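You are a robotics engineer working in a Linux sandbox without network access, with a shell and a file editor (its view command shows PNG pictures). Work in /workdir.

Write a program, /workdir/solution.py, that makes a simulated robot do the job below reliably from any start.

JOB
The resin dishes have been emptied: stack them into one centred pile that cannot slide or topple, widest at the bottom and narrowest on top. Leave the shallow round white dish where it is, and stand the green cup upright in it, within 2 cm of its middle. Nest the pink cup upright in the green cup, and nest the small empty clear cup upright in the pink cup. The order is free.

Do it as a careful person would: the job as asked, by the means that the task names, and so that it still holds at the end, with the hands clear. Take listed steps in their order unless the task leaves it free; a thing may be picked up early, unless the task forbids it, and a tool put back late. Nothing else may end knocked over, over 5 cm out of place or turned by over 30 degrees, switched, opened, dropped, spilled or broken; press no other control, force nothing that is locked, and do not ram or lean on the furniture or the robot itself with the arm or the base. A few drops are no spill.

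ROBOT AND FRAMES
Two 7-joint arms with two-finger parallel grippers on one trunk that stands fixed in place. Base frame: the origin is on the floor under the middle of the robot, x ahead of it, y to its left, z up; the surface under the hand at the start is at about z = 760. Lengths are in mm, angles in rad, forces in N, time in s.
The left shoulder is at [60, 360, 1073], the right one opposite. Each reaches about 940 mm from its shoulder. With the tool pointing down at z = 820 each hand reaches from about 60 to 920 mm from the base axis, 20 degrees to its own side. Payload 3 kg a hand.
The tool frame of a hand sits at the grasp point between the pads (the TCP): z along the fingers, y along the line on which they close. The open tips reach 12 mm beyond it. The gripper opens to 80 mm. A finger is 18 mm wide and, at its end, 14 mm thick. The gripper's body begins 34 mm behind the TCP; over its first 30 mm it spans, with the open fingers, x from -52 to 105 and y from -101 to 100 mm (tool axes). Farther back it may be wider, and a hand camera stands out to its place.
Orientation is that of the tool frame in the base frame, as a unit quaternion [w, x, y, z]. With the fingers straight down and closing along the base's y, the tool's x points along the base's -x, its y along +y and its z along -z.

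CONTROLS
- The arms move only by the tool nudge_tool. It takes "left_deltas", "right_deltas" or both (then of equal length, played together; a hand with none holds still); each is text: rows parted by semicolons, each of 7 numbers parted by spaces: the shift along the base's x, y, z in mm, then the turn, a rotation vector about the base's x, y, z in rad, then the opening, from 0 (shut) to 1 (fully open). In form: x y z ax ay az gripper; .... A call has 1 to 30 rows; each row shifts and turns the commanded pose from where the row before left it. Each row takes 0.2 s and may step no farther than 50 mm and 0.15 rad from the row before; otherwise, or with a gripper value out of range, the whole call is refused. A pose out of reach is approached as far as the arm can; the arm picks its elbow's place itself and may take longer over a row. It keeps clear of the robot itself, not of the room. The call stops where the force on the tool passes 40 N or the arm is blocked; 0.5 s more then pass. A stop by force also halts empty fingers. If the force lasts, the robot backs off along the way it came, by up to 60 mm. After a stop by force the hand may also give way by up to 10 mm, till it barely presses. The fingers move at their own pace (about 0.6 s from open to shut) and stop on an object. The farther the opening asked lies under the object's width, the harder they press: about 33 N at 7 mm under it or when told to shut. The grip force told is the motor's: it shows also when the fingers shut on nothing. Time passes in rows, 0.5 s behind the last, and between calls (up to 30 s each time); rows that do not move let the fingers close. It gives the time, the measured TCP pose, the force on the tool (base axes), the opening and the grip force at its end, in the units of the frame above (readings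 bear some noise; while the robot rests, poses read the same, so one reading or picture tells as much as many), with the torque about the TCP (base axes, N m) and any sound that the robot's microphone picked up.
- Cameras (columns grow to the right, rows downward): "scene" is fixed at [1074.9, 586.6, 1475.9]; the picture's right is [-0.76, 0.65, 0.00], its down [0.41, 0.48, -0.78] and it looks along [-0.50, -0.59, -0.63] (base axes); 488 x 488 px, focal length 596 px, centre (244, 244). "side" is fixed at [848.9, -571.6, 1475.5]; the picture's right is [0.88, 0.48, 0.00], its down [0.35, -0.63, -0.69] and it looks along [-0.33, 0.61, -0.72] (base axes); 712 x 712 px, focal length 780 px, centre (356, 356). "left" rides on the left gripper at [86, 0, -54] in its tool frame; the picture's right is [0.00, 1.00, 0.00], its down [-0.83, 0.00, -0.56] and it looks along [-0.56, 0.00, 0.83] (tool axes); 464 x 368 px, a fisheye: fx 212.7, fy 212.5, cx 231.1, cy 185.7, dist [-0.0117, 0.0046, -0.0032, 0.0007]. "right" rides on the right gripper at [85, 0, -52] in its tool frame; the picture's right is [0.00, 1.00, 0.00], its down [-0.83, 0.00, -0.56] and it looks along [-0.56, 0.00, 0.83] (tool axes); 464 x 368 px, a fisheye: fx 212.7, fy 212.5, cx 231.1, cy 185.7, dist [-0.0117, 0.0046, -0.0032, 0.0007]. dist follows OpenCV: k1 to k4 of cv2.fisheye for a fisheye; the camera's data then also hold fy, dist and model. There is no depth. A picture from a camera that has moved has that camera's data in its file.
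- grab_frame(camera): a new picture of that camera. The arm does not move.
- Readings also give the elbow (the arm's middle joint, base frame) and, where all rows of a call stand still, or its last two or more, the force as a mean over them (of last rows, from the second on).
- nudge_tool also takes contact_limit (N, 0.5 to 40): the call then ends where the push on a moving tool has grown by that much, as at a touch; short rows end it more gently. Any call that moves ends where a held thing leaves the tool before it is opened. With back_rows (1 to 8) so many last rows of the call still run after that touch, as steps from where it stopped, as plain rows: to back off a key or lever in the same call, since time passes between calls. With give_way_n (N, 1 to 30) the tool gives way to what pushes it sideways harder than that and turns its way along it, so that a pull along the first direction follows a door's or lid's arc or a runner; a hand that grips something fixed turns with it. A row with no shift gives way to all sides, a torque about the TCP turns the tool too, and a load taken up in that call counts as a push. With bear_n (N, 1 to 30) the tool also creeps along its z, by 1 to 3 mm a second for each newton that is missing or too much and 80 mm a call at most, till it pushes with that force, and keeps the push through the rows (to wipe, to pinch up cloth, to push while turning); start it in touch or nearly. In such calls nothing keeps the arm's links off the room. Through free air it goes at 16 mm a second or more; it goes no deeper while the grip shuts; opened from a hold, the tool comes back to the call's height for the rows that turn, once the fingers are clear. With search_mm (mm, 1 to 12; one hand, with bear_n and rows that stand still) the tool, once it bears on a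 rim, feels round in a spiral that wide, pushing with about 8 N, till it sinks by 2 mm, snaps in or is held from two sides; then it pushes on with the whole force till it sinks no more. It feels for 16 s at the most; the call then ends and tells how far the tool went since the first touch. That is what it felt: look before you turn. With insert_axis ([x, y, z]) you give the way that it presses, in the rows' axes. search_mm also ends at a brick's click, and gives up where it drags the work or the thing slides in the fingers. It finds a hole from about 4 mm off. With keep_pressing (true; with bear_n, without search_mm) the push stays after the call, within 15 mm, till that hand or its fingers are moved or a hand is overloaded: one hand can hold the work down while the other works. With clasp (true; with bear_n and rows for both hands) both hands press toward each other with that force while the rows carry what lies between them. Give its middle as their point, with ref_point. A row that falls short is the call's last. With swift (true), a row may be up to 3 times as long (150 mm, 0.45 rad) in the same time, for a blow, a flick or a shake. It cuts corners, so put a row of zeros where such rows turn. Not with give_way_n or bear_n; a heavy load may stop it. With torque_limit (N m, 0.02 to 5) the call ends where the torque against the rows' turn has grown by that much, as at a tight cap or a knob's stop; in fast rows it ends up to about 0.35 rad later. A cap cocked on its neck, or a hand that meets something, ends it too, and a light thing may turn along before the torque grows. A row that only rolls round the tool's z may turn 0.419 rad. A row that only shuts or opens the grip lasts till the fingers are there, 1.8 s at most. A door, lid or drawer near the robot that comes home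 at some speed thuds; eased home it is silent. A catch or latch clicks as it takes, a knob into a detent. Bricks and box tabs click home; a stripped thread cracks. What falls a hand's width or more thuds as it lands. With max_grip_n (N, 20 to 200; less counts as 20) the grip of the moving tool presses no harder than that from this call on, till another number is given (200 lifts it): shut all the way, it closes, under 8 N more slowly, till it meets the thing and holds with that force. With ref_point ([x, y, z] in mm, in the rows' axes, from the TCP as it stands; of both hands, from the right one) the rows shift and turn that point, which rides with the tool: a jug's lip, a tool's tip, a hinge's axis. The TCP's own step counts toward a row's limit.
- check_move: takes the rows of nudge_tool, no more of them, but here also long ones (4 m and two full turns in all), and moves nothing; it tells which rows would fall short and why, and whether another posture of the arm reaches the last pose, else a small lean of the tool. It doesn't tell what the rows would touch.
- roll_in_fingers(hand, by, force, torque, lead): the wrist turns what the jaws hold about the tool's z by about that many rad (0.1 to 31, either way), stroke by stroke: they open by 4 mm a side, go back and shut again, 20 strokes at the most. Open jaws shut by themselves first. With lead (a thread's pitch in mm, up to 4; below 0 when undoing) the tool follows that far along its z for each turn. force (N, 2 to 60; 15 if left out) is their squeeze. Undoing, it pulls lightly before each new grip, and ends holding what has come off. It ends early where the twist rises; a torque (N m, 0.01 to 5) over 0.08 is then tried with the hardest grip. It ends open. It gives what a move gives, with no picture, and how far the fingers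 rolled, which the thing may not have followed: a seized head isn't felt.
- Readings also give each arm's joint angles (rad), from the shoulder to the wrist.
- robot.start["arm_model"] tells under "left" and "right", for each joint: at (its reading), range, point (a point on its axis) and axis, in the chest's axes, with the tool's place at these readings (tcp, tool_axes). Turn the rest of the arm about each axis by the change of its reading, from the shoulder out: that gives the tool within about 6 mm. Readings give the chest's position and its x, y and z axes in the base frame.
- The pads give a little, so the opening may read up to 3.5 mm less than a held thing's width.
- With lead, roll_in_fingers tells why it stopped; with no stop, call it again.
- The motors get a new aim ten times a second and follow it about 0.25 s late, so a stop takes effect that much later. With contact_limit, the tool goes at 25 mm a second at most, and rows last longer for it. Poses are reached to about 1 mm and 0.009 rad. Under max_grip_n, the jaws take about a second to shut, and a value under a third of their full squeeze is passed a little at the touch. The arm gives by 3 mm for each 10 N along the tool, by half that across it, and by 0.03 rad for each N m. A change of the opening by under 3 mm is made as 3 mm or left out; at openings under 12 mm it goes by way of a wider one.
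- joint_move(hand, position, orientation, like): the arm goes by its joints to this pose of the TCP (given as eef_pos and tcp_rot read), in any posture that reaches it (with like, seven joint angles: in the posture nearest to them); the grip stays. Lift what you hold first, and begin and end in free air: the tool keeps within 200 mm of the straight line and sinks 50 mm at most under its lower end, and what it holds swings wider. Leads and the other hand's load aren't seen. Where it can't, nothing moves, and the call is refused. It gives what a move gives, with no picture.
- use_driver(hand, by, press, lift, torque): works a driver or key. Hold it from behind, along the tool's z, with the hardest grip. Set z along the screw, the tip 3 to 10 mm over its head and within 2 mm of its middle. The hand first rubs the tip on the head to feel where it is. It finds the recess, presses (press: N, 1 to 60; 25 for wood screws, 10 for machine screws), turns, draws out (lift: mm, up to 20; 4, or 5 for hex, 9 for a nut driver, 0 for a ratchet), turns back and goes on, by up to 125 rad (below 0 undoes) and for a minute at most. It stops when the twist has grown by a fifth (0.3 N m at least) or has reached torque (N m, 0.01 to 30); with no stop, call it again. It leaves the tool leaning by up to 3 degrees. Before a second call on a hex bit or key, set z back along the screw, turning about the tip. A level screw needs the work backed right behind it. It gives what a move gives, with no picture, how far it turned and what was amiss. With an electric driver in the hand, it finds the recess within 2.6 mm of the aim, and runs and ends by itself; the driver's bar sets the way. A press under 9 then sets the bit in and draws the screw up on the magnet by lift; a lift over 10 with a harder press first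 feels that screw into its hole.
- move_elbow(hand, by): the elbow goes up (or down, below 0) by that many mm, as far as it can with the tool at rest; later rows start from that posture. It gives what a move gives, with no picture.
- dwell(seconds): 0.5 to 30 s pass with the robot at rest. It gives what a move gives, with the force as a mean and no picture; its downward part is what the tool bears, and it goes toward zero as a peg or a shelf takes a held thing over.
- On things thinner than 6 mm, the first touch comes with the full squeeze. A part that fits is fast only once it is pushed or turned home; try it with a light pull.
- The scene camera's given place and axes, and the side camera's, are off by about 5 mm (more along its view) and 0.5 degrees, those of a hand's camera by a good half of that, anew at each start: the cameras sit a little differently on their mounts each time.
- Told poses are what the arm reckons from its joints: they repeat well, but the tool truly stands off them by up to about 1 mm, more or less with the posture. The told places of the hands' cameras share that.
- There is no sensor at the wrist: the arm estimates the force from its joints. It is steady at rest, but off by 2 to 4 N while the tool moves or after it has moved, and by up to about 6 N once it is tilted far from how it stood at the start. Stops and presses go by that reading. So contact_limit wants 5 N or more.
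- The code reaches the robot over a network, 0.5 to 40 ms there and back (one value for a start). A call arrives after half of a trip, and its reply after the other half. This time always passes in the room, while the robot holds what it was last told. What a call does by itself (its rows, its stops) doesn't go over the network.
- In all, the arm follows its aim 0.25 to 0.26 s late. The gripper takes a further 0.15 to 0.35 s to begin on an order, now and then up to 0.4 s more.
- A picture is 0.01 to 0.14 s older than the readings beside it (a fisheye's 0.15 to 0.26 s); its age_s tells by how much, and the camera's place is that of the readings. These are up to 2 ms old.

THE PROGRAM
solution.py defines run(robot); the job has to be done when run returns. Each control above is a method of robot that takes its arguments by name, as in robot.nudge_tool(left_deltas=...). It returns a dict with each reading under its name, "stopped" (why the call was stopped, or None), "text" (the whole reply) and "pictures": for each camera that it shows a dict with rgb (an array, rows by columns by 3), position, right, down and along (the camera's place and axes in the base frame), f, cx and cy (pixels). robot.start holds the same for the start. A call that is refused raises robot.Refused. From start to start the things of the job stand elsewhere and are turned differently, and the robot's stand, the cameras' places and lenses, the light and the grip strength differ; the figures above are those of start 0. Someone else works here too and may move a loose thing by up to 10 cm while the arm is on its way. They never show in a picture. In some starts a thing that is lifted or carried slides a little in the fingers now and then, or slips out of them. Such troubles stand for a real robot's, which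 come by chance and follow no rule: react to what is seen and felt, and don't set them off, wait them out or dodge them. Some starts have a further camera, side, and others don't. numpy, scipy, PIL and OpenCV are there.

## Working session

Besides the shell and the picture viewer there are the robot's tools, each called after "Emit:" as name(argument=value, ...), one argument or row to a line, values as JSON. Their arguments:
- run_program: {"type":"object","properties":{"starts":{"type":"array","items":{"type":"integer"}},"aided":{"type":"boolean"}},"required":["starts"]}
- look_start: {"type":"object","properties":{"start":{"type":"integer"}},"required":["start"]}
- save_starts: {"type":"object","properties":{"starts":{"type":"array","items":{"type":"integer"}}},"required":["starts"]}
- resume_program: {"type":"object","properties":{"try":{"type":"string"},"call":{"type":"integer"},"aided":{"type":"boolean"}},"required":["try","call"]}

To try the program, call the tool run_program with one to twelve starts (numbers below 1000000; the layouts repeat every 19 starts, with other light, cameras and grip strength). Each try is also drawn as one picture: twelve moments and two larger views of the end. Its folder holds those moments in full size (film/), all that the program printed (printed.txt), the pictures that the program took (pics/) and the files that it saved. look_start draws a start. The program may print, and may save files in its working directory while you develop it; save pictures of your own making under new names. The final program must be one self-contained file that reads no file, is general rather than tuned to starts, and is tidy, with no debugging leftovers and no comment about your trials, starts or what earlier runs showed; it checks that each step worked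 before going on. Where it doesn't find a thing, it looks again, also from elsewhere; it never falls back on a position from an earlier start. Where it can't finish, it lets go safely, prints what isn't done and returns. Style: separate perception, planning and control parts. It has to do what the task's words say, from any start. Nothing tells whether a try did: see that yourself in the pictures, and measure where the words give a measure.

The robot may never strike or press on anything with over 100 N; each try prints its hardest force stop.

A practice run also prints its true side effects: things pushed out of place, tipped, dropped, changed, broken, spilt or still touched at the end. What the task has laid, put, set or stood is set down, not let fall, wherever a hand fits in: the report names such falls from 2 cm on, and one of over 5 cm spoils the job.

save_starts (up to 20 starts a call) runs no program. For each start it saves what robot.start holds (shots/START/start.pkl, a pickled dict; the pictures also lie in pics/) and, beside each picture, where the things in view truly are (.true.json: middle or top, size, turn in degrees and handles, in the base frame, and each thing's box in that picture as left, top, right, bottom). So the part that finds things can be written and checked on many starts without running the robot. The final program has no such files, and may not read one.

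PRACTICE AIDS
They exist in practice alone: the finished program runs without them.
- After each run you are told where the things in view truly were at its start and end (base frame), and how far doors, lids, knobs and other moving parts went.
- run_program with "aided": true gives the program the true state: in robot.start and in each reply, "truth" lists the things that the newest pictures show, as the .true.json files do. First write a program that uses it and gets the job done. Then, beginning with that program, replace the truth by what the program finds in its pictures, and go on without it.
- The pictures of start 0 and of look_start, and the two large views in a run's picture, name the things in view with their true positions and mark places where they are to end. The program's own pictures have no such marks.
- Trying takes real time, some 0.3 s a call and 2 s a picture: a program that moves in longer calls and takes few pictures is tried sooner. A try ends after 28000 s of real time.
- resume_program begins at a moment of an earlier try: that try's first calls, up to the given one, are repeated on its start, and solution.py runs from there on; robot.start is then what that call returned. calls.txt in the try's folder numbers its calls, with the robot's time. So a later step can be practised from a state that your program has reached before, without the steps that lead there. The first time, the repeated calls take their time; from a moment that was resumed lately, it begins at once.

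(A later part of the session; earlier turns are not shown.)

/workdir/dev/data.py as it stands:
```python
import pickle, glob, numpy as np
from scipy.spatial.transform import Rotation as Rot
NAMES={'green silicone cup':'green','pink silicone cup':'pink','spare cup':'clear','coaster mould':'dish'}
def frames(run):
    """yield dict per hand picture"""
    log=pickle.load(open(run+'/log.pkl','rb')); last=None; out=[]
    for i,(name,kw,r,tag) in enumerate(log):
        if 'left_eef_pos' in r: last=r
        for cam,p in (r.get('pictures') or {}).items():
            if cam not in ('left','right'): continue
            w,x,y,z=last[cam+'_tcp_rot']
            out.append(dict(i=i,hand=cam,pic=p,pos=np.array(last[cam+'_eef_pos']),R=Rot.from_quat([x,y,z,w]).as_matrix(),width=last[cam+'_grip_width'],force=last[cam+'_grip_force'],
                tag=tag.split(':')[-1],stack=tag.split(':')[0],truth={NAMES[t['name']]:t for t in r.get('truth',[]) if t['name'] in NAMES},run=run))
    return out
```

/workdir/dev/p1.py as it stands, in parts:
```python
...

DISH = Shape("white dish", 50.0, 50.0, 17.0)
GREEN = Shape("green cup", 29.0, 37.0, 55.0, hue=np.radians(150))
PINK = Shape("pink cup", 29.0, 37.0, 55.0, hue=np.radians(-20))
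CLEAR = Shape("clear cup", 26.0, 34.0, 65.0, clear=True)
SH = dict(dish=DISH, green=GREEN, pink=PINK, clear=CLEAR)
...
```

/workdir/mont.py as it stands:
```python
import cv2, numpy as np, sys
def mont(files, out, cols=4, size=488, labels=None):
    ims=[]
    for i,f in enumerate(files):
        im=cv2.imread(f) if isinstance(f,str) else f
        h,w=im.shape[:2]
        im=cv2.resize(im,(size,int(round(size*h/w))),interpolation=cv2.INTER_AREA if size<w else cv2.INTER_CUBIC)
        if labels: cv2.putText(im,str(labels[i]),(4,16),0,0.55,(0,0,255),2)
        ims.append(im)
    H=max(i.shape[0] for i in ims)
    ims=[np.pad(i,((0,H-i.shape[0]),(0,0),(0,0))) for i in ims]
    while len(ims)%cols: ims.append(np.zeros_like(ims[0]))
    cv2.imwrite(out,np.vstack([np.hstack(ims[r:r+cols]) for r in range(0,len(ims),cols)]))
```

View /workdir/v/a.png

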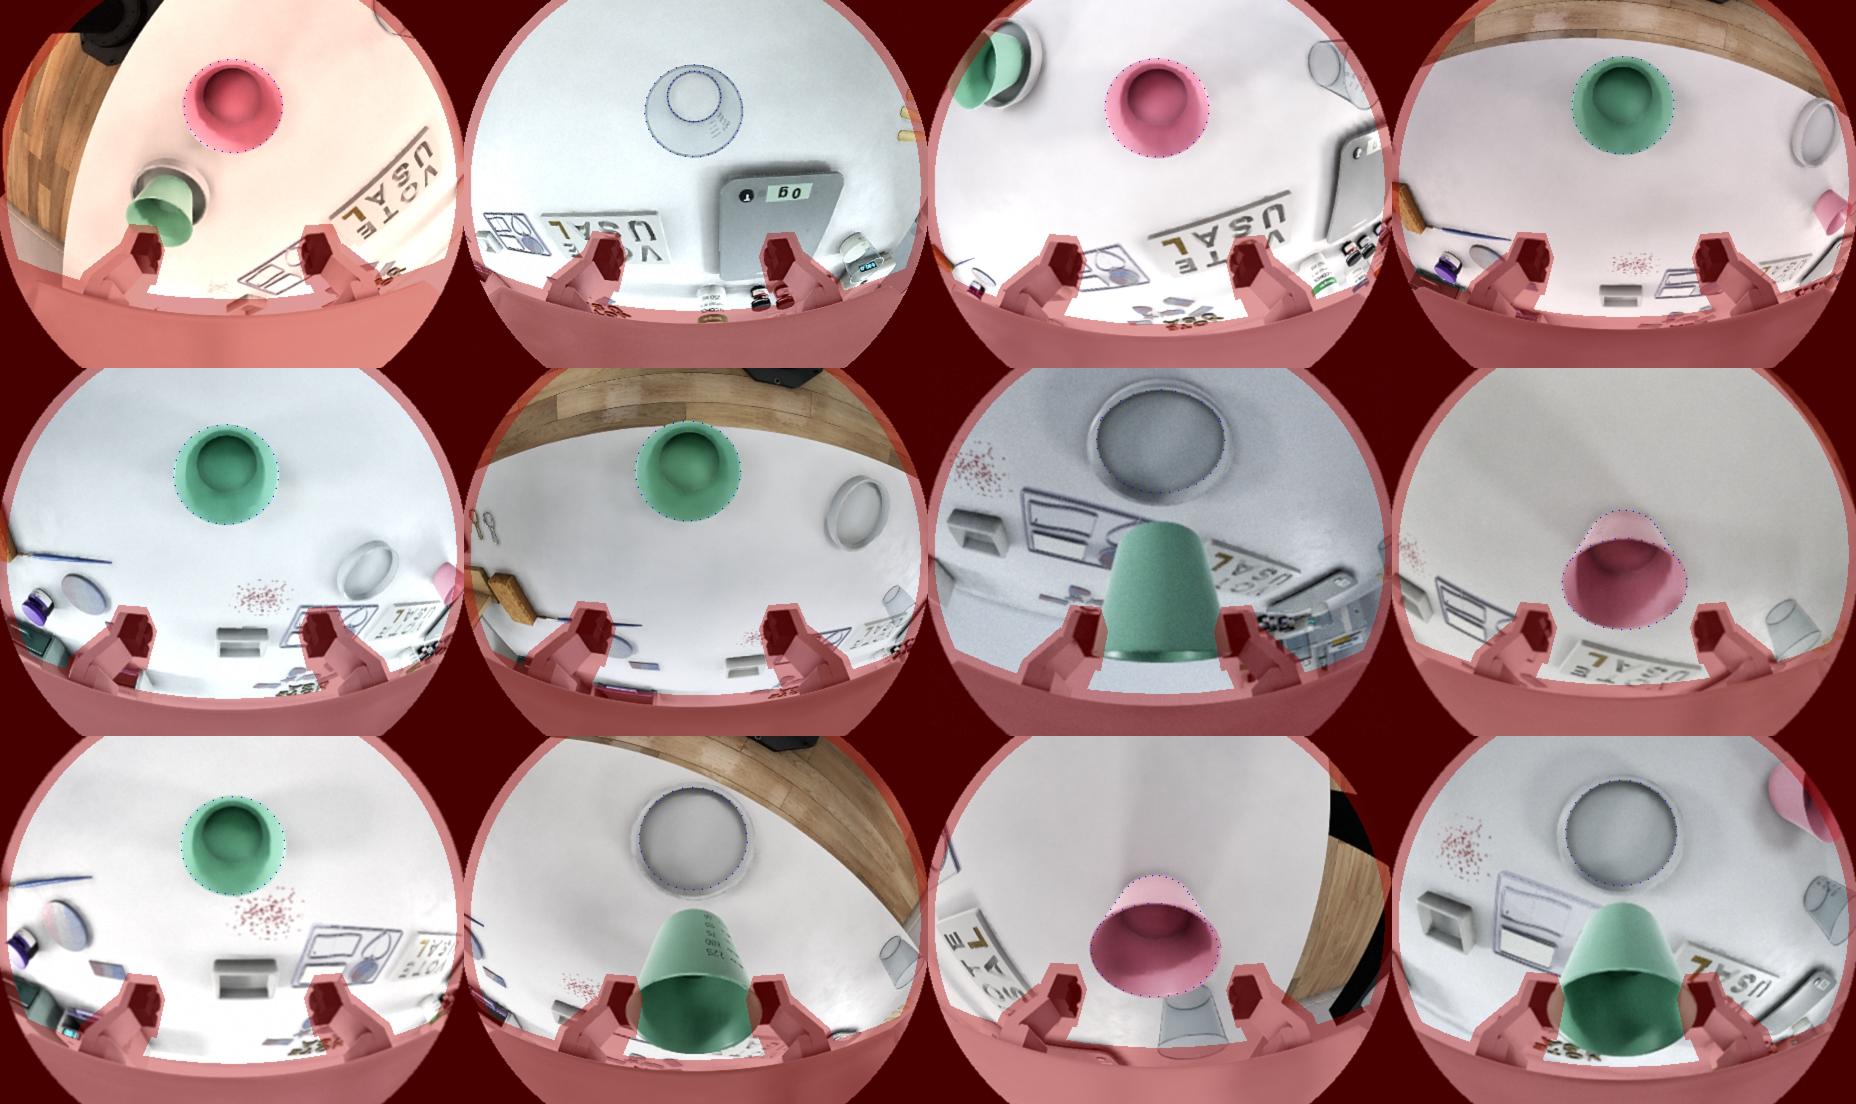

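```bash
cd /workdir && mkdir -p src && cat > src/a_things.py <<'EOF'
"""Stack the resin dishes: green cup in the white dish, pink cup in the green, clear cup in the pink.

Parts: the things and their geometry, perception (outlines fitted to the hand cameras' pictures),
planning (grips, routes and viewpoints), control (arm moves) and the job that ties them together.
Lengths are in mm, angles in rad, forces in N, all in the robot's base frame.
"""
import copy
import itertools
from dataclasses import dataclass, replace

import cv2
import numpy as np
from scipy.spatial.transform import Rotation

# ======================================================================================
# Things and geometry
# ======================================================================================

TABLE_Z = 760.0
UP = np.array([0.0, 0.0, 1.0])
WORK_AREA = np.array([[400.0, -640.0], [920.0, 640.0]])


@dataclass(frozen=True)
class Shape:
    """A round vessel with a straight wall."""

    name: str
    foot_radius: float
    rim_radius: float
    height: float
    seat: float = 0.0  # how far its foot is over the table in the finished pile
    sunk: float = 0.0  # how much of its height is then inside the vessel below
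    grip_depth: float = 0.0  # how far under its rim the TCP takes it
    hue: float | None = None  # None for white or clear
    clear: bool = False
    soft: bool = False

    def radius(self, height):
        return self.foot_radius + self.taper * height

    @property
    def taper(self):
        return (self.rim_radius - self.foot_radius) / self.height


DISH = Shape("white dish", 50, 50, 17)
DISH_INNER_RADIUS, DISH_FLOOR = 46.0, 4.0
GREEN = Shape("green cup", 29, 37, 55, seat=4, sunk=13, grip_depth=8, hue=np.radians(150), soft=True)
PINK = Shape("pink cup", 29, 37, 55, seat=28, sunk=31, grip_depth=7, hue=np.radians(-20), soft=True)
CLEAR = Shape("clear cup", 26, 34, 65, seat=34, sunk=49, grip_depth=3, clear=True)
PILE = (DISH, GREEN, PINK, CLEAR)


@dataclass(frozen=True, eq=False)
class Thing:
    """A vessel at a place. The axis runs from foot to rim; the score tells how well it was seen."""

    shape: Shape
    centre: np.ndarray
    axis: np.ndarray
    score: float = 0.0

    @classmethod
    def standing(cls, shape, xy, raised=0.0):
        return cls(shape, np.r_[xy, TABLE_Z + raised + shape.height / 2], UP)

    @property
    def xy(self):
        return self.centre[:2]

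    @property
    def tilt(self):
        return np.arccos(np.clip(self.axis[2], -1, 1))

    @property
    def foot(self):
        return self.centre - self.axis * self.shape.height / 2

    def hull(self, margin=0.0):
        """Points round the foot, the waist and the rim."""
        shape = self.shape
        points = np.vstack([ring(shape.radius(h) + margin, h, 16)
                            for h in (-margin, shape.height / 2, shape.height + margin)])
        return self.foot + points @ frames_along(self.axis[None])[0].T


def ring(radius, height, count):
    angles = np.linspace(0, 2 * np.pi, count + 1)
    return np.stack([radius * np.cos(angles), radius * np.sin(angles), np.full(count + 1, height)], -1)


def direction(heading, tilt):
    """Unit vectors that lean from the vertical by tilt, toward heading."""
    heading, tilt = np.broadcast_arrays(heading, tilt)
    return np.stack([np.sin(tilt) * np.cos(heading), np.sin(tilt) * np.sin(heading), np.cos(tilt)], -1)


def frames_along(axes):
    """For each axis, a rotation whose z is that axis and whose y is level."""
    heading = np.arctan2(axes[:, 1], axes[:, 0])
    y = direction(heading + np.pi / 2, np.pi / 2)
    return np.stack([np.cross(y, axes), y, axes], -1)


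def grid(*ranges):
    return np.stack(np.meshgrid(*ranges, indexing="ij"), -1).reshape(-1, len(ranges))


def distance(a, b):
    return np.linalg.norm(np.subtract(a, b), axis=-1)


EOF
cat > src/b_perception.py <<'EOF'
# ======================================================================================
# Perception
# ======================================================================================

PAD_CENTRE = np.array([2.2, 44.0, 1.9])  # middle of what the camera sees of an open finger's pad, tool frame
SEEN = 0.36  # the score from which an outline counts as seen


def blur(image, sigma):
    return cv2.GaussianBlur(image, (0, 0), sigma)


def sample(image, pixels):
    return cv2.remap(image, pixels.astype(np.float32), None, cv2.INTER_LINEAR)


class Fisheye:
    """The geometry of one picture of a hand camera."""

    def __init__(self, picture, shift=0.0):
        self.eye = np.asarray(picture["position"], float) + shift
        self.axes = np.array([picture["right"], picture["down"], picture["along"]], float)
        self.focal = np.array([picture["f"], picture["fy"]])
        self.middle = np.array([picture["cx"], picture["cy"]])
        self.distortion = np.r_[picture["dist"][::-1], 1.0]

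    def project(self, points):
        local = (points - self.eye) @ self.axes.T
        radius = np.hypot(local[..., 0], local[..., 1]) + 1e-9
        angle = np.arctan2(radius, local[..., 2])
        scale = angle * np.polyval(self.distortion, angle ** 2) / radius
        return self.middle + self.focal * local[..., :2] * scale[..., None]

    def ray(self, pixel):
        flat = (pixel - self.middle) / self.focal
        angle = radius = np.linalg.norm(flat)
        for _ in range(5):
            angle = radius / np.polyval(self.distortion, angle ** 2)
        return np.r_[np.sin(angle) * flat / radius, np.cos(angle)] @ self.axes


class Mount:
    """Finds how far a hand camera sits off its told place, from where it sees the open black pads."""

    def __init__(self):
        self.brightness = []
        self.shift = np.zeros(3)

    def update(self, picture, position, rotation):
        grey = picture["rgb"].mean(2)
        self.brightness = self.brightness[-7:] + [grey / np.percentile(grey, 75)]
        dark = (np.percentile(self.brightness, 80, axis=0) < 0.35).astype(np.uint8)
        _, _, stats, blobs = cv2.connectedComponentsWithStats(cv2.morphologyEx(dark, cv2.MORPH_OPEN, np.ones((3, 3))))
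        blobs = blobs[(stats[:, cv2.CC_STAT_AREA] > 400) & (stats[:, cv2.CC_STAT_AREA] < 2000)]
        if len(blobs) < 2:
            return
        lens = Fisheye(picture)
        pads = position + (PAD_CENTRE * [[1, 1, 1], [1, -1, 1]]) @ rotation.T
        rays = [lens.ray(blobs[np.argmin(distance(blobs, lens.project(pad)))]) for pad in pads]
        across = [np.eye(3) - np.outer(ray, ray) for ray in rays]
        eye = np.linalg.lstsq(np.vstack(across), np.r_[across[0] @ pads[0], across[1] @ pads[1]], rcond=None)[0]
        if distance(eye, lens.eye) < 16:
            self.shift = (eye - lens.eye) @ rotation


class View:
    """A picture made ready for fitting: edge directions, colours, and which pixels show the scene."""

    def __init__(self, picture, shift, position, rotation, width):
        self.lens = Fisheye(picture, rotation @ shift)
        rgb = picture["rgb"].astype(np.float32)
        rows, columns = np.indices(rgb.shape[:2])
        self.free = (distance(np.dstack([columns, rows]), self.lens.middle) < picture["cx"] - 6).astype(np.float32)
        self._cover_gripper(position, rotation, width / 2)
        grey, free = rgb.mean(2), self.free > 0
        white = np.median(rgb[free & (grey >= np.median(grey[free]))], axis=0)
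        red, green, blue = np.moveaxis(rgb / white, 2, 0)
        self.light = (red + green + blue) / 3
        chroma = np.dstack([red - (green + blue) / 2, 0.866 * (green - blue)])
        self.colour = chroma / (self.light[..., None] + 0.15)
        self.edges = self._edge_field(np.dstack([self.light, 1.5 * chroma]))
        self.wide_edges = blur(self.edges, 2.0)

    def _cover(self, points):
        cv2.fillConvexPoly(self.free, cv2.convexHull(self.lens.project(points).round().astype(np.int32)), 0)

    def _cover_gripper(self, position, rotation, half):
        tip = [(x, half + y, z) for x in (-10, 10) for y in (-1, 15) for z in (13, -11)]
        link = [(x, half + y, z) for x in (-11, 11) for y, z in ((2, -10), (15, -2), (28, -22), (28, -40), (8, -40))]
        for part, side in itertools.product((tip, link), (-1, 1)):
            self._cover(position + (np.array(part) * [1, side, 1]) @ rotation.T)
        body = self.lens.project(position + np.linspace((24, -110, -33), (24, 110, -33), 23) @ rotation.T)
        height, width = self.free.shape
        corners = [(width, body[-1, 1]), (width, height), (0, height), (0, body[0, 1])]
        cv2.fillPoly(self.free, [np.vstack([body, corners]).round().astype(np.int32)], 0)

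    def _edge_field(self, channels):
        """Per pixel (cos 2a, sin 2a) of the normal of a step or thin line, weighed against its surroundings."""
        channels = blur(channels, 0.8)
        gx, gy = (cv2.Sobel(channels, cv2.CV_32F, *order) / 8 for order in ((1, 0), (0, 1)))
        xx, xy, yy = (cv2.Sobel(channels[..., 0], cv2.CV_32F, *order) / 4 for order in ((2, 0), (1, 1), (0, 2)))
        jxx = (gx * gx).sum(2) + xx * xx + xy * xy
        jyy = (gy * gy).sum(2) + yy * yy + xy * xy
        jxy = (gx * gy).sum(2) + xy * (xx + yy)
        energy = jxx + jyy
        noise = 4 * np.median(energy[self.free > 0]) + 0.004 ** 2
        return np.dstack([jxx - jyy, 2 * jxy]) / (energy + blur(energy, 3.0) + noise)[..., None]

    def paint(self, shape):
        """Per pixel, from 0 to 1: whether it has the shape's colour."""
        if shape.hue is None:
            return np.clip(2 - np.linalg.norm(self.colour, axis=2) / 0.08, 0, 1)
        along = self.colour @ np.float32([np.cos(shape.hue), np.sin(shape.hue)])
        across = self.colour @ np.float32([-np.sin(shape.hue), np.cos(shape.hue)])
        return np.clip((along - 1.5 * np.abs(across) - 0.02) / 0.06, 0, 1)

    def without(self, things):
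        """The same view with these things left out of account."""
        view = copy.copy(self)
        view.free = self.free.copy()
        for thing in things:
            points = thing.hull(margin=2.0)
            if ((points - self.lens.eye) @ self.lens.axes[2]).min() > 0:
                view._cover(points)
        return view


def outline(shape, eyes, sunk):
    """The edges of a vessel seen from each eye (in the vessel's frame), as (polyline, segments in sight)."""
    def circle(radius, height):
        return ring(radius, height, 36)[None]

    spokes = ring(1, 0, 72)[1::2, :2]
    if shape is DISH:
        share = ((shape.height - DISH_FLOOR) / (eyes[:, 2] - DISH_FLOOR))[:, None, None]
        at_rim = spokes * DISH_INNER_RADIUS * (1 - share) + eyes[:, None, :2] * share
        floor_shows = np.linalg.norm(at_rim, axis=2) < DISH_INNER_RADIUS
        return [(circle(DISH_INNER_RADIUS, DISH_FLOOR), floor_shows),
                (circle(DISH_INNER_RADIUS, shape.height), ~floor_shows)]
    cone_radius = shape.radius(eyes[:, 2:])
    facing = (eyes[:, :2] @ spokes.T > cone_radius) | shape.clear
    parts = [(circle(shape.rim_radius, shape.height), facing | (eyes[:, 2:] > shape.height))]
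    if not sunk:
        parts.append((circle(shape.foot_radius, 0), facing | (eyes[:, 2:] < 0)))
    ratio = cone_radius / (np.linalg.norm(eyes[:, :2], axis=1, keepdims=True) + 1e-9)
    heights = np.linspace(sunk, shape.height, 7)
    for side in (-1, 1):
        angle = np.arctan2(eyes[:, 1:2], eyes[:, :1]) + side * np.arccos(np.clip(ratio, -1, 1))
        line = np.cos(angle) * shape.radius(heights), np.sin(angle) * shape.radius(heights), heights
        parts.append((np.stack(np.broadcast_arrays(*line), -1), np.abs(ratio) < 1))
    return parts


class Matcher:
    """Scores poses of one vessel by how well their outline and colour agree with some views."""

    def __init__(self, views, shape, sunk=0.0, squash=np.eye(3)):
        self.shape, self.sunk, self.squash = shape, sunk, squash
        self.maps = [(view.lens, np.dstack([view.edges, view.free]), np.dstack([view.wide_edges, view.free]),
                      np.dstack([view.paint(shape), view.free])) for view in views]
        self.probes = np.vstack([ring(0.8 * shape.radius(h), h, 8)[:-1]
                                 for h in (shape.height, (shape.height + sunk) / 2)])

    def __call__(self, centres, axes, wide=False):
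        return np.concatenate([self._score(centres[i:i + 2000], axes[i:i + 2000], wide)
                               for i in range(0, len(centres), 2000)])

    def _score(self, centres, axes, wide):
        feet = centres - axes * self.shape.height / 2
        to_base = (self.squash @ frames_along(axes)).transpose(0, 2, 1)
        to_vessel = np.linalg.inv(to_base)
        agreement, shown, whole, painted, probed = np.zeros((5, len(centres)))
        for lens, sharp_edges, wide_edges, paint in self.maps:
            eyes = ((lens.eye - feet)[:, None] @ to_vessel)[:, 0]
            for points, in_sight in outline(self.shape, eyes, self.sunk):
                pixels = lens.project(feet[:, None] + points @ to_base)
                du, dv = np.moveaxis(np.diff(pixels, axis=1), 2, 0)
                length = np.hypot(du, dv) + 1e-9
                found = sample(wide_edges if wide else sharp_edges, (pixels[:, 1:] + pixels[:, :-1]) / 2)
                cos2, sin2, free = np.moveaxis(found, 2, 0)
                agreement += (in_sight * free * (cos2 * (dv * dv - du * du) - 2 * sin2 * du * dv) / length).sum(1)
                shown += (in_sight * free * length).sum(1)
                whole += (in_sight * length).sum(1)
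            value, free = np.moveaxis(sample(paint, lens.project(feet[:, None] + self.probes @ to_base)), 2, 0)
            painted += (value * free).sum(1)
            probed += free.sum(1)
        score = agreement / np.maximum(shown, 0.4 * whole)
        if self.shape.clear and self.sunk:
            return score
        return score * np.clip((painted + 0.5) / (probed + 1) / 0.6, 0, 1)


def best_fit(matcher, pose_of, candidates, spread, keep=12):
    """The best pose in a family. pose_of turns rows of parameters into centres and axes; the best of
    the candidates, which lie about spread apart, are improved by ever smaller random steps."""
    random = np.random.default_rng(0)
    ranked = candidates[np.argsort(-matcher(*pose_of(candidates), wide=True))[:40 * keep]]
    seeds = []
    while len(ranked) and len(seeds) < keep:
        seeds.append(ranked[0])
        ranked = ranked[(np.abs(ranked - ranked[0]) > 1.5 * np.asarray(spread)).any(1)]
    seeds, size = np.array(seeds), len(spread)
    for scale in np.geomspace(0.7, 0.02, 4 * size + 2):
        steps = random.normal(size=(12 * size, size)) * spread * scale
        steps[0] = 0
        trials = seeds[:, None] + steps
        scores = matcher(*pose_of(trials.reshape(-1, size))).reshape(len(seeds), -1)
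        seeds = trials[np.arange(len(seeds)), scores.argmax(1)]
        scores = scores.max(1)
        seeds = seeds[scores >= scores.max() - 0.4 * scale]
    centres, axes = pose_of(seeds)
    scores = matcher(centres, axes)
    best = scores.argmax()
    return Thing(matcher.shape, centres[best], axes[best], scores[best])


def around(xy, reach):
    return np.array([xy - reach, xy + reach])


def fit_standing(views, shape, area, seated=False):
    """The vessel upright within the area: on the table, or at its height in the pile."""
    def pose_of(rows):
        return np.c_[rows, np.full(len(rows), z)], np.tile(UP, (len(rows), 1))

    z = TABLE_Z + shape.height / 2 + (shape.seat if seated else 0)
    matcher = Matcher(views, shape, shape.sunk if seated else 0)
    return best_fit(matcher, pose_of, grid(*(np.arange(*span, 4.0) for span in area.T)), (4, 4))


def fit_lying(views, shape, area):
    """The cup on its side on the table, within the area."""
    def pose_of(rows):
        return np.c_[rows[:, :2], np.full(len(rows), z)], direction(rows[:, 2], tilt)

    tilt = np.pi / 2 - np.arctan(shape.taper)
    z = TABLE_Z + shape.radius(shape.height / 2) * np.sin(tilt)
    candidates = grid(*(np.arange(*span, 6.0) for span in area.T), np.arange(24) * np.pi / 12)
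    return best_fit(Matcher(views, shape), pose_of, candidates, (6, 6, np.pi / 12), keep=24)


EOF
cat > dev/lib.py <<'EOF'
import sys, glob, types, pickle, time
sys.path.insert(0,'/workdir/dev'); sys.path.insert(0,'/workdir')
src=''.join(open(f).read() for f in sorted(glob.glob('/workdir/src/*.py')))
open('/workdir/dev/_all.py','w').write(src)
import _all as S
from _all import *
from data import frames, NAMES
from mont import mont
SH=dict(dish=DISH,green=GREEN,pink=PINK,clear=CLEAR)
def load(pattern):
    out=[]
    for run in sorted(glob.glob(pattern)):
        M={'left':Mount(),'right':Mount()}
        for f in frames(run):
            if f['width']>79 and f['tag'].split('|')[-1] not in ('at',): M[f['hand']].update(f['pic'],f['pos'],f['R'])
            f['shift']=M[f['hand']].shift.copy(); out.append(f)
    return out
def view(f): return View(f['pic'],f['shift'],f['pos'],f['R'],f['width'])
def canvas(f,v=None,k=2):
    im=f['pic']['rgb'][...,::-1].copy()
    if v is not None: im[v.free==0]=im[v.free==0]*0.6+np.array([0,0,70])
    return cv2.resize(im,None,fx=k,fy=k,interpolation=cv2.INTER_CUBIC)
def draw(im,v,t,sunk=0,squash=np.eye(3),k=2,col=(255,0,0)):
    F=squash@frames_along(t.axis[None])[0]
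    eye=(np.linalg.inv(F)@(v.lens.eye-t.foot))[None]
    for pts,seen in outline(t.shape,eye,sunk):
        uv=v.lens.project(t.foot+pts[0]@F.T); mid=(uv[1:]+uv[:-1])/2
        for q in mid[np.broadcast_to(seen[0],len(mid))]: cv2.circle(im,tuple(((q+0.5)*k-0.5).round().astype(int).tolist()),2,col,-1)
    return im
def summarize(rows,nk):
    for key in sorted({r[:nk] for r in rows}):
        a=np.array([r[nk:] for r in rows if r[:nk]==key],float); print(key,len(a),'mean',a.mean(0).round(2),'sd',a.std(0).round(2),'min',a.min(0).round(2),'max',a.max(0).round(2))
np.set_printoptions(suppress=True,linewidth=200)
EOF
cat > dev/ev2.py <<'EOF'
from lib import *
F=load('runs/006_*')
for run in sorted({f['run'] for f in F}):
    fr=[f for f in F if f['run']==run and f['tag']=='survey']
    T={}
    for f in F:
        if f['run']==run and f['tag'] in ('','survey'): T.update(f['truth'])
    vs=[view(f) for f in fr]; out=[]; t0=time.time()
    for n in ('green','pink','dish','clear'):
        res=[]
        for v in vs:
            t=fit_standing([v],SH[n],WORK_AREA); e=distance(t.xy,T[n]['centre'][:2])
            res.append('%.2f%s'%(t.score,'' if e<8 else '(X%d,%d)'%tuple(t.xy)))
        tt=Thing(SH[n],np.array(T[n]['centre'],float),UP)
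        fp=max(fit_standing([v.without([tt])],SH[n],WORK_AREA).score for v in vs)
        out.append('%s %s fp %.2f'%(n,' '.join(res),fp))
    print(run[-7:],' | '.join(out),round(time.time()-t0,1))
EOF
python3 dev/ev2.py
```

```text
start10 green 0.16(X796,-492) 0.62 fp 0.27 | pink 0.64 0.63 fp 0.37 | dish 0.52 0.58 fp 0.48 | clear 0.60 0.39(X628,281) fp 0.34 6.3
start11 green 0.63 0.67 fp 0.23 | pink 0.55 0.60 fp 0.18 | dish 0.47 0.48 fp 0.47 | clear 0.50 0.48(X743,303) fp 0.28 6.4
start12 green 0.16(X442,357) 0.62 fp 0.18 | pink 0.64 0.65 fp 0.25 | dish 0.53(X774,287) 0.49 fp 0.53 | clear 0.53 0.52 fp 0.32 6.5
start13 green 0.59 0.60 fp 0.21 | pink 0.60 0.62 fp 0.30 | dish 0.49(X732,331) 0.47 fp 0.49 | clear 0.52 0.49(X700,306) fp 0.32 6.4
start16 green 0.18(X813,-496) 0.63 fp 0.18 | pink 0.65 0.58 fp 0.29 | dish 0.50(X727,44) 0.60 fp 0.50 | clear 0.51 0.57 fp 0.37 6.5
start17 green 0.59 0.60 fp 0.22 | pink 0.64 0.61 fp 0.25 | dish 0.51(X753,483) 0.46(X911,-444) fp 0.51 | clear 0.54 0.21(X647,-648) fp 0.29 6.5
_start2 green 0.62 0.65 fp 0.23 | pink 0.65 0.63 fp 0.27 | dish 0.58(X711,223) 0.54 fp 0.58 | clear 0.59 0.53 fp 0.33 6.8
_start5 green 0.62 0.61 fp 0.28 | pink 0.66 0.16(X835,515) fp 0.18 | dish 0.56(X662,237) 0.50 fp 0.56 | clear 0.58 0.54 fp 0.37 6.6
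_start6 green 0.28 0.65 fp 0.21 | pink 0.60 0.61 fp 0.24 | dish 0.50(X606,271) 0.52 fp 0.50 | clear 0.59 0.38 fp 0.31 6.4
_start7 green 0.14(X435,20) 0.63 fp 0.25 | pink 0.64 0.64 fp 0.23 | dish 0.55(X598,133) 0.62 fp 0.55 | clear 0.57 0.57 fp 0.34 6.5
_start8 green 0.17(X826,-496) 0.62 fp 0.23 | pink 0.64 0.64 fp 0.32 | dish 0.53(X669,173) 0.49 fp 0.53 | clear 0.58 0.53 fp 0.34 6.4
_start9 green 0.16(X438,365) 0.63 fp 0.27 | pink 0.64 0.65 fp 0.27 | dish 0.50 0.49 fp 0.46 | clear 0.45 0.40 fp 0.25 6.1
```

```bash
cd /workdir && cat > dev/ev3.py <<'EOF'
from lib import *
F=load('runs/006_*'); ims=[]
def crop(im,v,t,h=70,k=2):
    c=v.lens.project(t.centre)*k; M=np.array([[1,0,h*k-c[0]],[0,1,h*k-c[1]]],float); return cv2.warpAffine(im,M,(2*h*k,2*h*k))
for run in sorted({f['run'] for f in F}):
    fr=[f for f in F if f['run']==run and f['tag']=='survey']
    T={}
    for f in F:
        if f['run']==run and f['tag'] in ('','survey'): T.update(f['truth'])
    things={n:Thing(SH[n],np.array(T[n]['centre'],float),UP) for n in T}
    vs=[view(f) for f in fr]
    k=1; ims.append(crop(canvas(fr[k],k=3),vs[k],things['dish'],50,3))
    r=[fit_standing([v.without(things.values())],DISH,WORK_AREA) for v in vs]; k=int(np.argmax([t.score for t in r]))
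    print(run[-7:],[round(t.score,2) for t in r],r[k].xy.round())
    ims.append(crop(draw(canvas(fr[k],k=3),vs[k],r[k],k=3),vs[k],r[k],50,3))
mont(ims,'v/a.png',6,300)
EOF
python3 dev/ev3.py; python3 - <<'EOF'
import json,glob
names={}
for f in glob.glob('/workdir/shots/*/pics/*scene*.true.json')[:3]:
    d=json.load(open(f)); d=d if isinstance(d,list) else d.get('things',d)
    for t in d: names[t['name']]=(t.get('centre'),t.get('size'))
for k,v in names.items(): print(k,v)
EOF
```

```text
start10 [np.float64(0.44), np.float64(0.45)] [ 565. -334.]
start11 [np.float64(0.43), np.float64(0.37)] [613. -50.]
start12 [np.float64(0.46), np.float64(0.39)] [612. -23.]
start13 [np.float64(0.48), np.float64(0.4)] [802. 143.]
start16 [np.float64(0.45), np.float64(0.42)] [523. 128.]
start17 [np.float64(0.37), np.float64(0.46)] [ 911. -444.]
_start2 [np.float64(0.45), np.float64(0.41)] [718. -78.]
_start5 [np.float64(0.46), np.float64(0.57)] [ 724. -340.]
_start6 [np.float64(0.43), np.float64(0.47)] [ 909. -448.]
_start7 [np.float64(0.54), np.float64(0.43)] [598. 133.]
_start8 [np.float64(0.5), np.float64(0.4)] [670. 174.]
_start9 [np.float64(0.46), np.float64(0.4)] [ 776. -388.]
green silicone cup ([695.0, -316.0, 788.0], [76.0, 74.0, 55.0])
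coaster mould ([541.0, 5.0, 768.0], [100.0, 100.0, 17.0])
pink silicone cup ([505.0, 160.0, 788.0], [76.0, 74.0, 55.0])
spare cup ([646.0, 235.0, 793.0], [70.0, 68.0, 65.0])
resin l letter ([819.0, 77.0, 766.0], [27.0, 40.0, 6.0])
letter mould left edge ([843.0, 216.0, 765.0], None)
letter mould ([845.0, 150.0, 765.0], [54.0, 112.0, 10.0])
letter mould right edge ([844.0, 82.0, 765.0], None)
kitchen scale tare button ([759.0, 365.0, 779.0], None)
charm mould left edge ([845.0, -18.0, 762.0], None)
round flag charm ([872.0, -38.0, 765.0], [50.0, 50.0, 4.0])
charm mould ([845.0, -80.0, 764.0], [80.0, 115.0, 8.0])
white resin blank ([873.0, -118.0, 765.0], [66.0, 35.0, 4.0])
charm mould right edge ([845.0, -143.0, 762.0], None)
silver key clip ([555.0, -711.0, 762.0], [30.0, 62.0, 6.0])
brass key clip ([545.0, -756.0, 762.0], [30.0, 62.0, 6.0])
key ring ([568.0, -924.0, 766.0], [30.0, 31.0, 6.0])
oval flag charm ([682.0, -841.0, 912.0], [34.0, 48.0, 4.0])
fittings tray ([545.0, -890.0, 768.0], [130.0, 100.0, 16.0])
sanding block ([700.0, -735.0, 775.0], [110.0, 62.0, 30.0])
```

View /workdir/v/a.png

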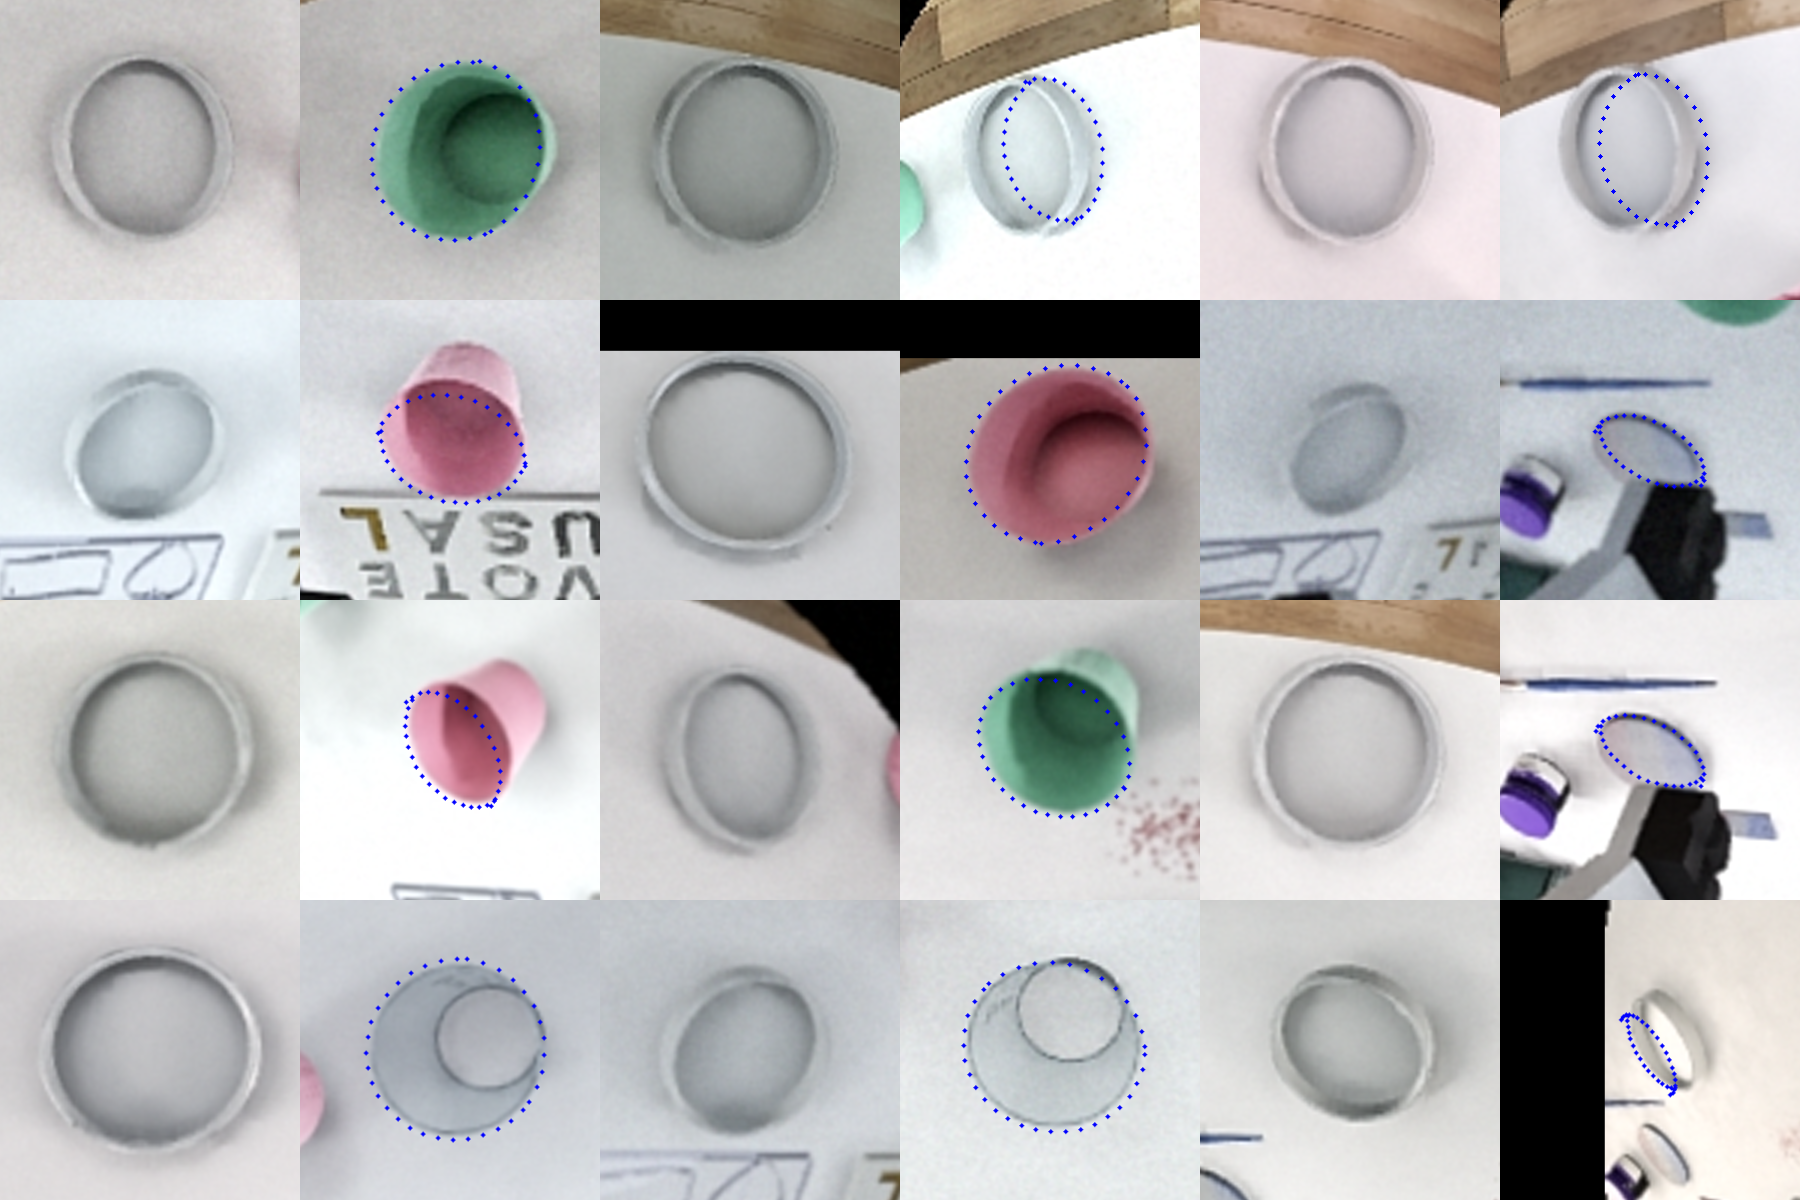

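```bash
cd /workdir && python3 - <<'EOF'
s=open('src/b_perception.py').read()
old=s[s.index("        agreement, shown, whole, painted, probed = np.zeros"):s.index("def best_fit")]
new='''        total, weight = np.zeros((2, len(centres)))
        for lens, sharp_edges, wide_edges, paint in self.maps:
            eyes = ((lens.eye - feet)[:, None] @ to_vessel)[:, 0]
            agreement, shown, whole = np.zeros((3, len(centres)))
            for points, in_sight in outline(self.shape, eyes, self.sunk):
                pixels = lens.project(feet[:, None] + points @ to_base)
                du, dv = np.moveaxis(np.diff(pixels, axis=1), 2, 0)
                length = np.hypot(du, dv) + 1e-9
                found = sample(wide_edges if wide else sharp_edges, (pixels[:, 1:] + pixels[:, :-1]) / 2)
                cos2, sin2, free = np.moveaxis(found, 2, 0)
                agreement += (in_sight * free * (cos2 * (dv * dv - du * du) - 2 * sin2 * du * dv) / length).sum(1)
                shown += (in_sight * free * length).sum(1)
                whole += (in_sight * length).sum(1)
            score = (agreement + (0.1 if wide else UNSEEN) * (whole - shown)) / whole
            if not (self.shape.clear and self.sunk):
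                value, free = np.moveaxis(sample(paint, lens.project(feet[:, None] + self.probes @ to_base)), 2, 0)
                score *= np.clip(((value * free).sum(1) + 0.3) / (free.sum(1) + 1) / 0.6, 0, 1)
            total += shown * score
            weight += shown
        return total / (weight + 1)


'''
s=s.replace(old,new).replace("SEEN = 0.36  # the score from which an outline counts as seen","SEEN = 0.36  # the score from which an outline counts as seen\nUNSEEN = 0.2  # what the hidden part of an outline scores")
old=s[s.index("        return [(circle(DISH_INNER_RADIUS, DISH_FLOOR)"):s.index("    cone_radius = ")]
new='''        facing = eyes[:, :2] @ spokes.T > 50
        every=np.ones_like(facing)
        parts=dict(floor=(circle(DISH_INNER_RADIUS, DISH_FLOOR), floor_shows),lip=(circle(DISH_INNER_RADIUS, shape.height), ~floor_shows),
           inner=(circle(DISH_INNER_RADIUS, shape.height), every),outer=(circle(50, shape.height), every),back=(circle(50, shape.height), ~facing),foot=(circle(50,0),facing))
        return [parts[k] for k in VAR]
'''
s=s.replace(old,new).replace("def blur(","VAR=['floor','lip']\ndef blur(")
open('src/b_perception.py','w').write(s)
EOF
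cat > dev/ev2.py <<'EOF'
from lib import *
F=load('runs/006_*')
D=[]
for run in sorted({f['run'] for f in F}):
    fr=[f for f in F if f['run']==run and f['tag'] in ('survey','')]
    for f in fr: f['shift']=[g for g in fr if g['hand']==f['hand']][-1]['shift']
    T={}
    for f in fr: T.update(f['truth'])
    D.append(([view(f) for f in fr],{n:Thing(SH[n],np.array(T[n]['centre'],float),UP) for n in T}))
def test(n,sel,mask):
    out=[]
    for vs,T in D:
        vs=[vs[i].without([T[m] for m in mask]) for i in sel]
        t=fit_standing(vs,SH[n],WORK_AREA); e=distance(t.xy,T[n].xy)
        fp=fit_standing([v.without([T[n]]) for v in vs],SH[n],WORK_AREA)
        out.append((t.score,e,fp.score))
    out=np.array(out); print(n,S.VAR if n=='dish' else '',sel,'\n  true',out[:,0].round(2),'\n  err',out[:,1].round(1),'\n  fp  ',out[:,2].round(2),flush=True)
for n in ('green','pink'): test(n,(2,3),())
test('clear',(2,3),('green','pink'))
test('clear',(0,1,2,3),('green','pink'))
for var in (['floor','lip'],['floor','inner'],['floor','lip','back','foot'],['floor','inner','outer','foot']):
    S.VAR=var; test('dish',(2,3),('green','pink','clear'))
S.VAR=['floor','lip']; test('dish',(0,1,2,3),('green','pink','clear'))
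EOF
time python3 dev/ev2.py
```

```text
green  (2, 3) 
  true [0.62 0.6  0.6  0.54 0.5  0.55 0.57 0.57 0.58 0.6  0.61 0.62] 
  err [3.2 1.1 1.  2.6 2.5 3.1 0.7 3.6 0.8 1.3 1.3 1.8] 
  fp   [0.14 0.12 0.12 0.13 0.13 0.14 0.12 0.16 0.12 0.17 0.16 0.22]
pink  (2, 3) 
  true [0.52 0.57 0.63 0.59 0.58 0.62 0.63 0.51 0.59 0.64 0.59 0.64] 
  err [3.1 1.3 0.9 3.2 2.2 1.5 1.9 0.7 1.2 0.6 1.6 1.7] 
  fp   [0.19 0.12 0.12 0.15 0.14 0.12 0.13 0.18 0.12 0.12 0.14 0.13]
clear  (2, 3) 
  true [0.54 0.46 0.5  0.47 0.52 0.54 0.56 0.51 0.54 0.53 0.5  0.42] 
  err [2.7 2.9 1.4 3.3 2.6 2.3 2.1 0.9 1.3 0.4 2.2 2.6] 
  fp   [0.26 0.2  0.2  0.23 0.34 0.21 0.32 0.26 0.22 0.32 0.28 0.21]
clear  (0, 1, 2, 3) 
  true [0.47 0.42 0.45 0.45 0.5  0.44 0.49 0.48 0.51 0.49 0.5  0.38] 
  err [3.3 3.1 1.4 3.5 3.5 2.4 2.3 1.3 1.8 0.3 2.4 2.9] 
  fp   [0.19 0.19 0.19 0.25 0.2  0.2  0.17 0.21 0.2  0.2  0.19 0.18]
dish ['floor', 'lip'] (2, 3) 
  true [0.47 0.44 0.42 0.44 0.53 0.39 0.53 0.48 0.46 0.56 0.48 0.47] 
  err [2.4 2.1 1.6 4.1 3.1 2.2 1.6 2.9 1.6 1.4 2.8 5.2] 
  fp   [0.32 0.31 0.32 0.35 0.37 0.33 0.37 0.36 0.32 0.42 0.37 0.3 ]
dish ['floor', 'inner'] (2, 3) 
  true [0.43 0.47 0.46 0.41 0.51 0.4  0.52 0.46 0.5  0.56 0.43 0.45] 
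  err [2.4 2.3 1.  4.5 2.3 1.9 1.7 3.  1.7 0.8 3.5 2.9] 
  fp   [0.34 0.32 0.39 0.39 0.39 0.29 0.39 0.4  0.31 0.43 0.39 0.3 ]
dish ['floor', 'lip', 'back', 'foot'] (2, 3) 
  true [0.36 0.42 0.42 0.43 0.42 0.39 0.43 0.42 0.42 0.42 0.44 0.46] 
  err [6.7 1.5 0.6 4.  3.3 1.  1.5 2.5 1.3 2.1 2.8 4.1] 
  fp   [0.25 0.26 0.31 0.3  0.28 0.26 0.3  0.31 0.27 0.29 0.28 0.26]
dish ['floor', 'inner', 'outer', 'foot'] (2, 3) 
  true [0.35 0.44 0.45 0.4  0.42 0.39 0.42 0.42 0.42 0.45 0.4  0.45] 
  err [2.2 1.5 0.9 3.4 2.2 1.  0.6 2.7 1.4 1.1 2.6 2.8] 
  fp   [0.3  0.31 0.36 0.36 0.33 0.29 0.36 0.37 0.3  0.36 0.34 0.3 ]
dish ['floor', 'lip'] (0, 1, 2, 3) 
  true [0.43 0.39 0.4  0.42 0.46 0.36 0.43 0.45 0.39 0.47 0.44 0.42] 
  err [2.4 2.2 2.7 3.8 2.4 2.5 1.8 2.9 1.8 1.6 2.8 5.1] 
  fp   [0.28 0.31 0.31 0.36 0.33 0.31 0.33 0.29 0.33 0.35 0.35 0.31]
real	3m54.958s
user	3m54.139s
sys	0m0.484s
```

```bash
cd /workdir && cat > dev/ev4.py <<'EOF'
from lib import *
F=load('runs/006_*')
rs=np.arange(40,55,0.5); hs=np.arange(-2,22,1.0)
acc=np.zeros((2,len(hs),len(rs))); cnt=0
for f in F:
    if 'dish' not in f['truth'] or f['tag'] not in ('','survey','green silicone cup|look'): continue
    v=view(f); c=np.r_[f['truth']['dish']['centre'][:2],760]
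    d=v.lens.eye-c
    if np.linalg.norm(d)>420 or np.hypot(d[0],d[1])<90: continue
    t=fit_standing([v],DISH,around(c[:2],5))
    if t.score<0.45: continue
    c[:2]=(t.xy+c[:2])/2
    a0=np.arctan2(d[1],d[0]); cnt+=1
    for k,off in enumerate((0,np.pi)):
        a=a0+off+np.linspace(-0.9,0.9,19)
        q=grid(hs,rs); P=c+np.stack([q[:,1:]*np.cos(a),q[:,1:]*np.sin(a),q[:,:1]+0*a],-1)
        px=v.lens.project(P); du,dv=np.moveaxis(np.diff(px,axis=1),2,0)
        e=sample(v.edges,(px[:,1:]+px[:,:-1])/2)
        acc[k]+=((e[...,0]*(dv*dv-du*du)-2*e[...,1]*du*dv)/(du*du+dv*dv)).mean(1).reshape(len(hs),-1)
print(cnt)
for k in (0,1):
    print('near' if k==0 else 'far', rs[::2])
    for i in range(len(hs)-1,-1,-1): print('%3d'%hs[i],' '.join('%2d'%(100*x/cnt) for x in acc[k,i,::2]))
EOF
python3 dev/ev4.py
```

```text
21
near [40. 41. 42. 43. 44. 45. 46. 47. 48. 49. 50. 51. 52. 53. 54.]
 21 18 17 15 15 17 23 32 40 45 46 44 40 37 34 30
 20 18 16 15 15 19 27 37 45 48 47 43 39 35 32 28
 19 17 16 14 15 22 33 43 48 49 47 42 37 33 29 26
 18 17 15 14 18 27 39 46 49 50 46 39 34 30 26 24
 17 16 14 15 22 34 44 49 51 50 43 36 31 27 24 24
 16 15 15 18 28 39 47 50 51 47 39 33 28 24 23 25
 15 16 17 23 34 44 49 52 50 44 36 30 24 22 24 27
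 14 17 20 28 39 47 51 52 48 40 32 26 22 22 26 29
 13 20 24 33 43 49 51 50 45 36 28 22 21 24 28 32
 12 22 29 38 47 50 51 48 41 32 24 21 22 26 31 34
 11 26 33 42 48 50 49 45 37 28 21 20 23 28 33 36
 10 29 37 45 49 49 47 41 32 24 20 21 25 31 36 38
  9 33 40 46 49 48 44 37 29 22 20 23 28 34 38 39
  8 36 42 47 48 45 40 33 25 20 21 25 31 37 40 39
  7 39 44 46 46 42 37 30 23 20 22 28 35 40 41 38
  6 40 44 45 43 40 34 27 21 20 24 32 39 43 42 37
  5 41 43 43 41 37 31 24 20 21 28 36 42 44 41 34
  4 41 42 42 39 35 28 22 20 24 32 40 44 44 39 31
  3 41 41 40 37 32 26 21 22 28 37 43 45 43 35 27
  2 40 40 39 35 29 24 21 25 33 41 45 45 40 31 24
  1 39 39 37 32 27 23 23 29 38 44 46 44 36 27 22
  0 39 38 34 29 25 23 26 34 41 45 45 41 31 24 21
 -1 38 36 32 27 25 26 31 38 43 45 43 36 27 22 21
 -2 36 33 29 26 26 29 35 41 44 44 40 32 25 22 21
far [40. 41. 42. 43. 44. 45. 46. 47. 48. 49. 50. 51. 52. 53. 54.]
 21 42 46 49 50 49 45 41 36 31 24 18 12  8  6  5
 20 37 42 47 49 50 49 46 42 37 31 24 17 11  7  6
 19 31 37 43 47 50 50 49 46 42 38 31 24 16 10  7
 18 25 31 37 43 47 50 50 49 46 43 38 31 24 16 10
 17 23 25 31 38 43 47 50 50 48 46 43 38 31 23 15
 16 23 22 25 31 38 43 47 49 49 48 46 43 38 31 23
 15 25 23 23 26 32 38 43 47 49 49 48 46 43 37 30
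 14 27 24 22 23 27 32 38 43 46 48 48 48 46 42 37
 13 30 27 24 23 24 28 33 38 42 45 47 47 47 45 41
 12 33 30 26 24 23 24 29 33 38 42 44 46 47 47 44
 11 35 33 29 26 24 23 25 29 34 38 41 43 45 46 46
 10 37 35 33 29 26 24 24 27 30 34 38 41 42 44 45
  9 37 37 36 32 29 26 24 25 28 31 35 38 40 42 43
  8 37 38 38 35 32 29 26 25 26 28 32 35 37 39 41
  7 37 38 39 38 35 32 28 26 25 27 29 32 35 37 39
  6 35 37 39 39 38 35 32 28 26 26 28 30 33 35 37
  5 34 36 38 40 39 38 35 32 28 27 27 28 31 33 35
  4 32 34 36 39 40 39 38 35 31 28 27 28 29 31 33
  3 32 32 34 37 39 40 39 37 34 31 29 28 28 30 31
  2 33 32 32 34 38 40 40 39 37 34 31 29 29 29 30
  1 33 32 31 32 35 38 40 40 39 37 34 31 30 30 30
  0 33 33 32 31 33 36 38 40 40 39 36 33 32 31 30
 -1 33 33 32 31 32 34 36 38 39 40 38 36 34 32 31
 -2 31 32 32 31 31 32 34 36 38 39 39 38 35 34 33
```

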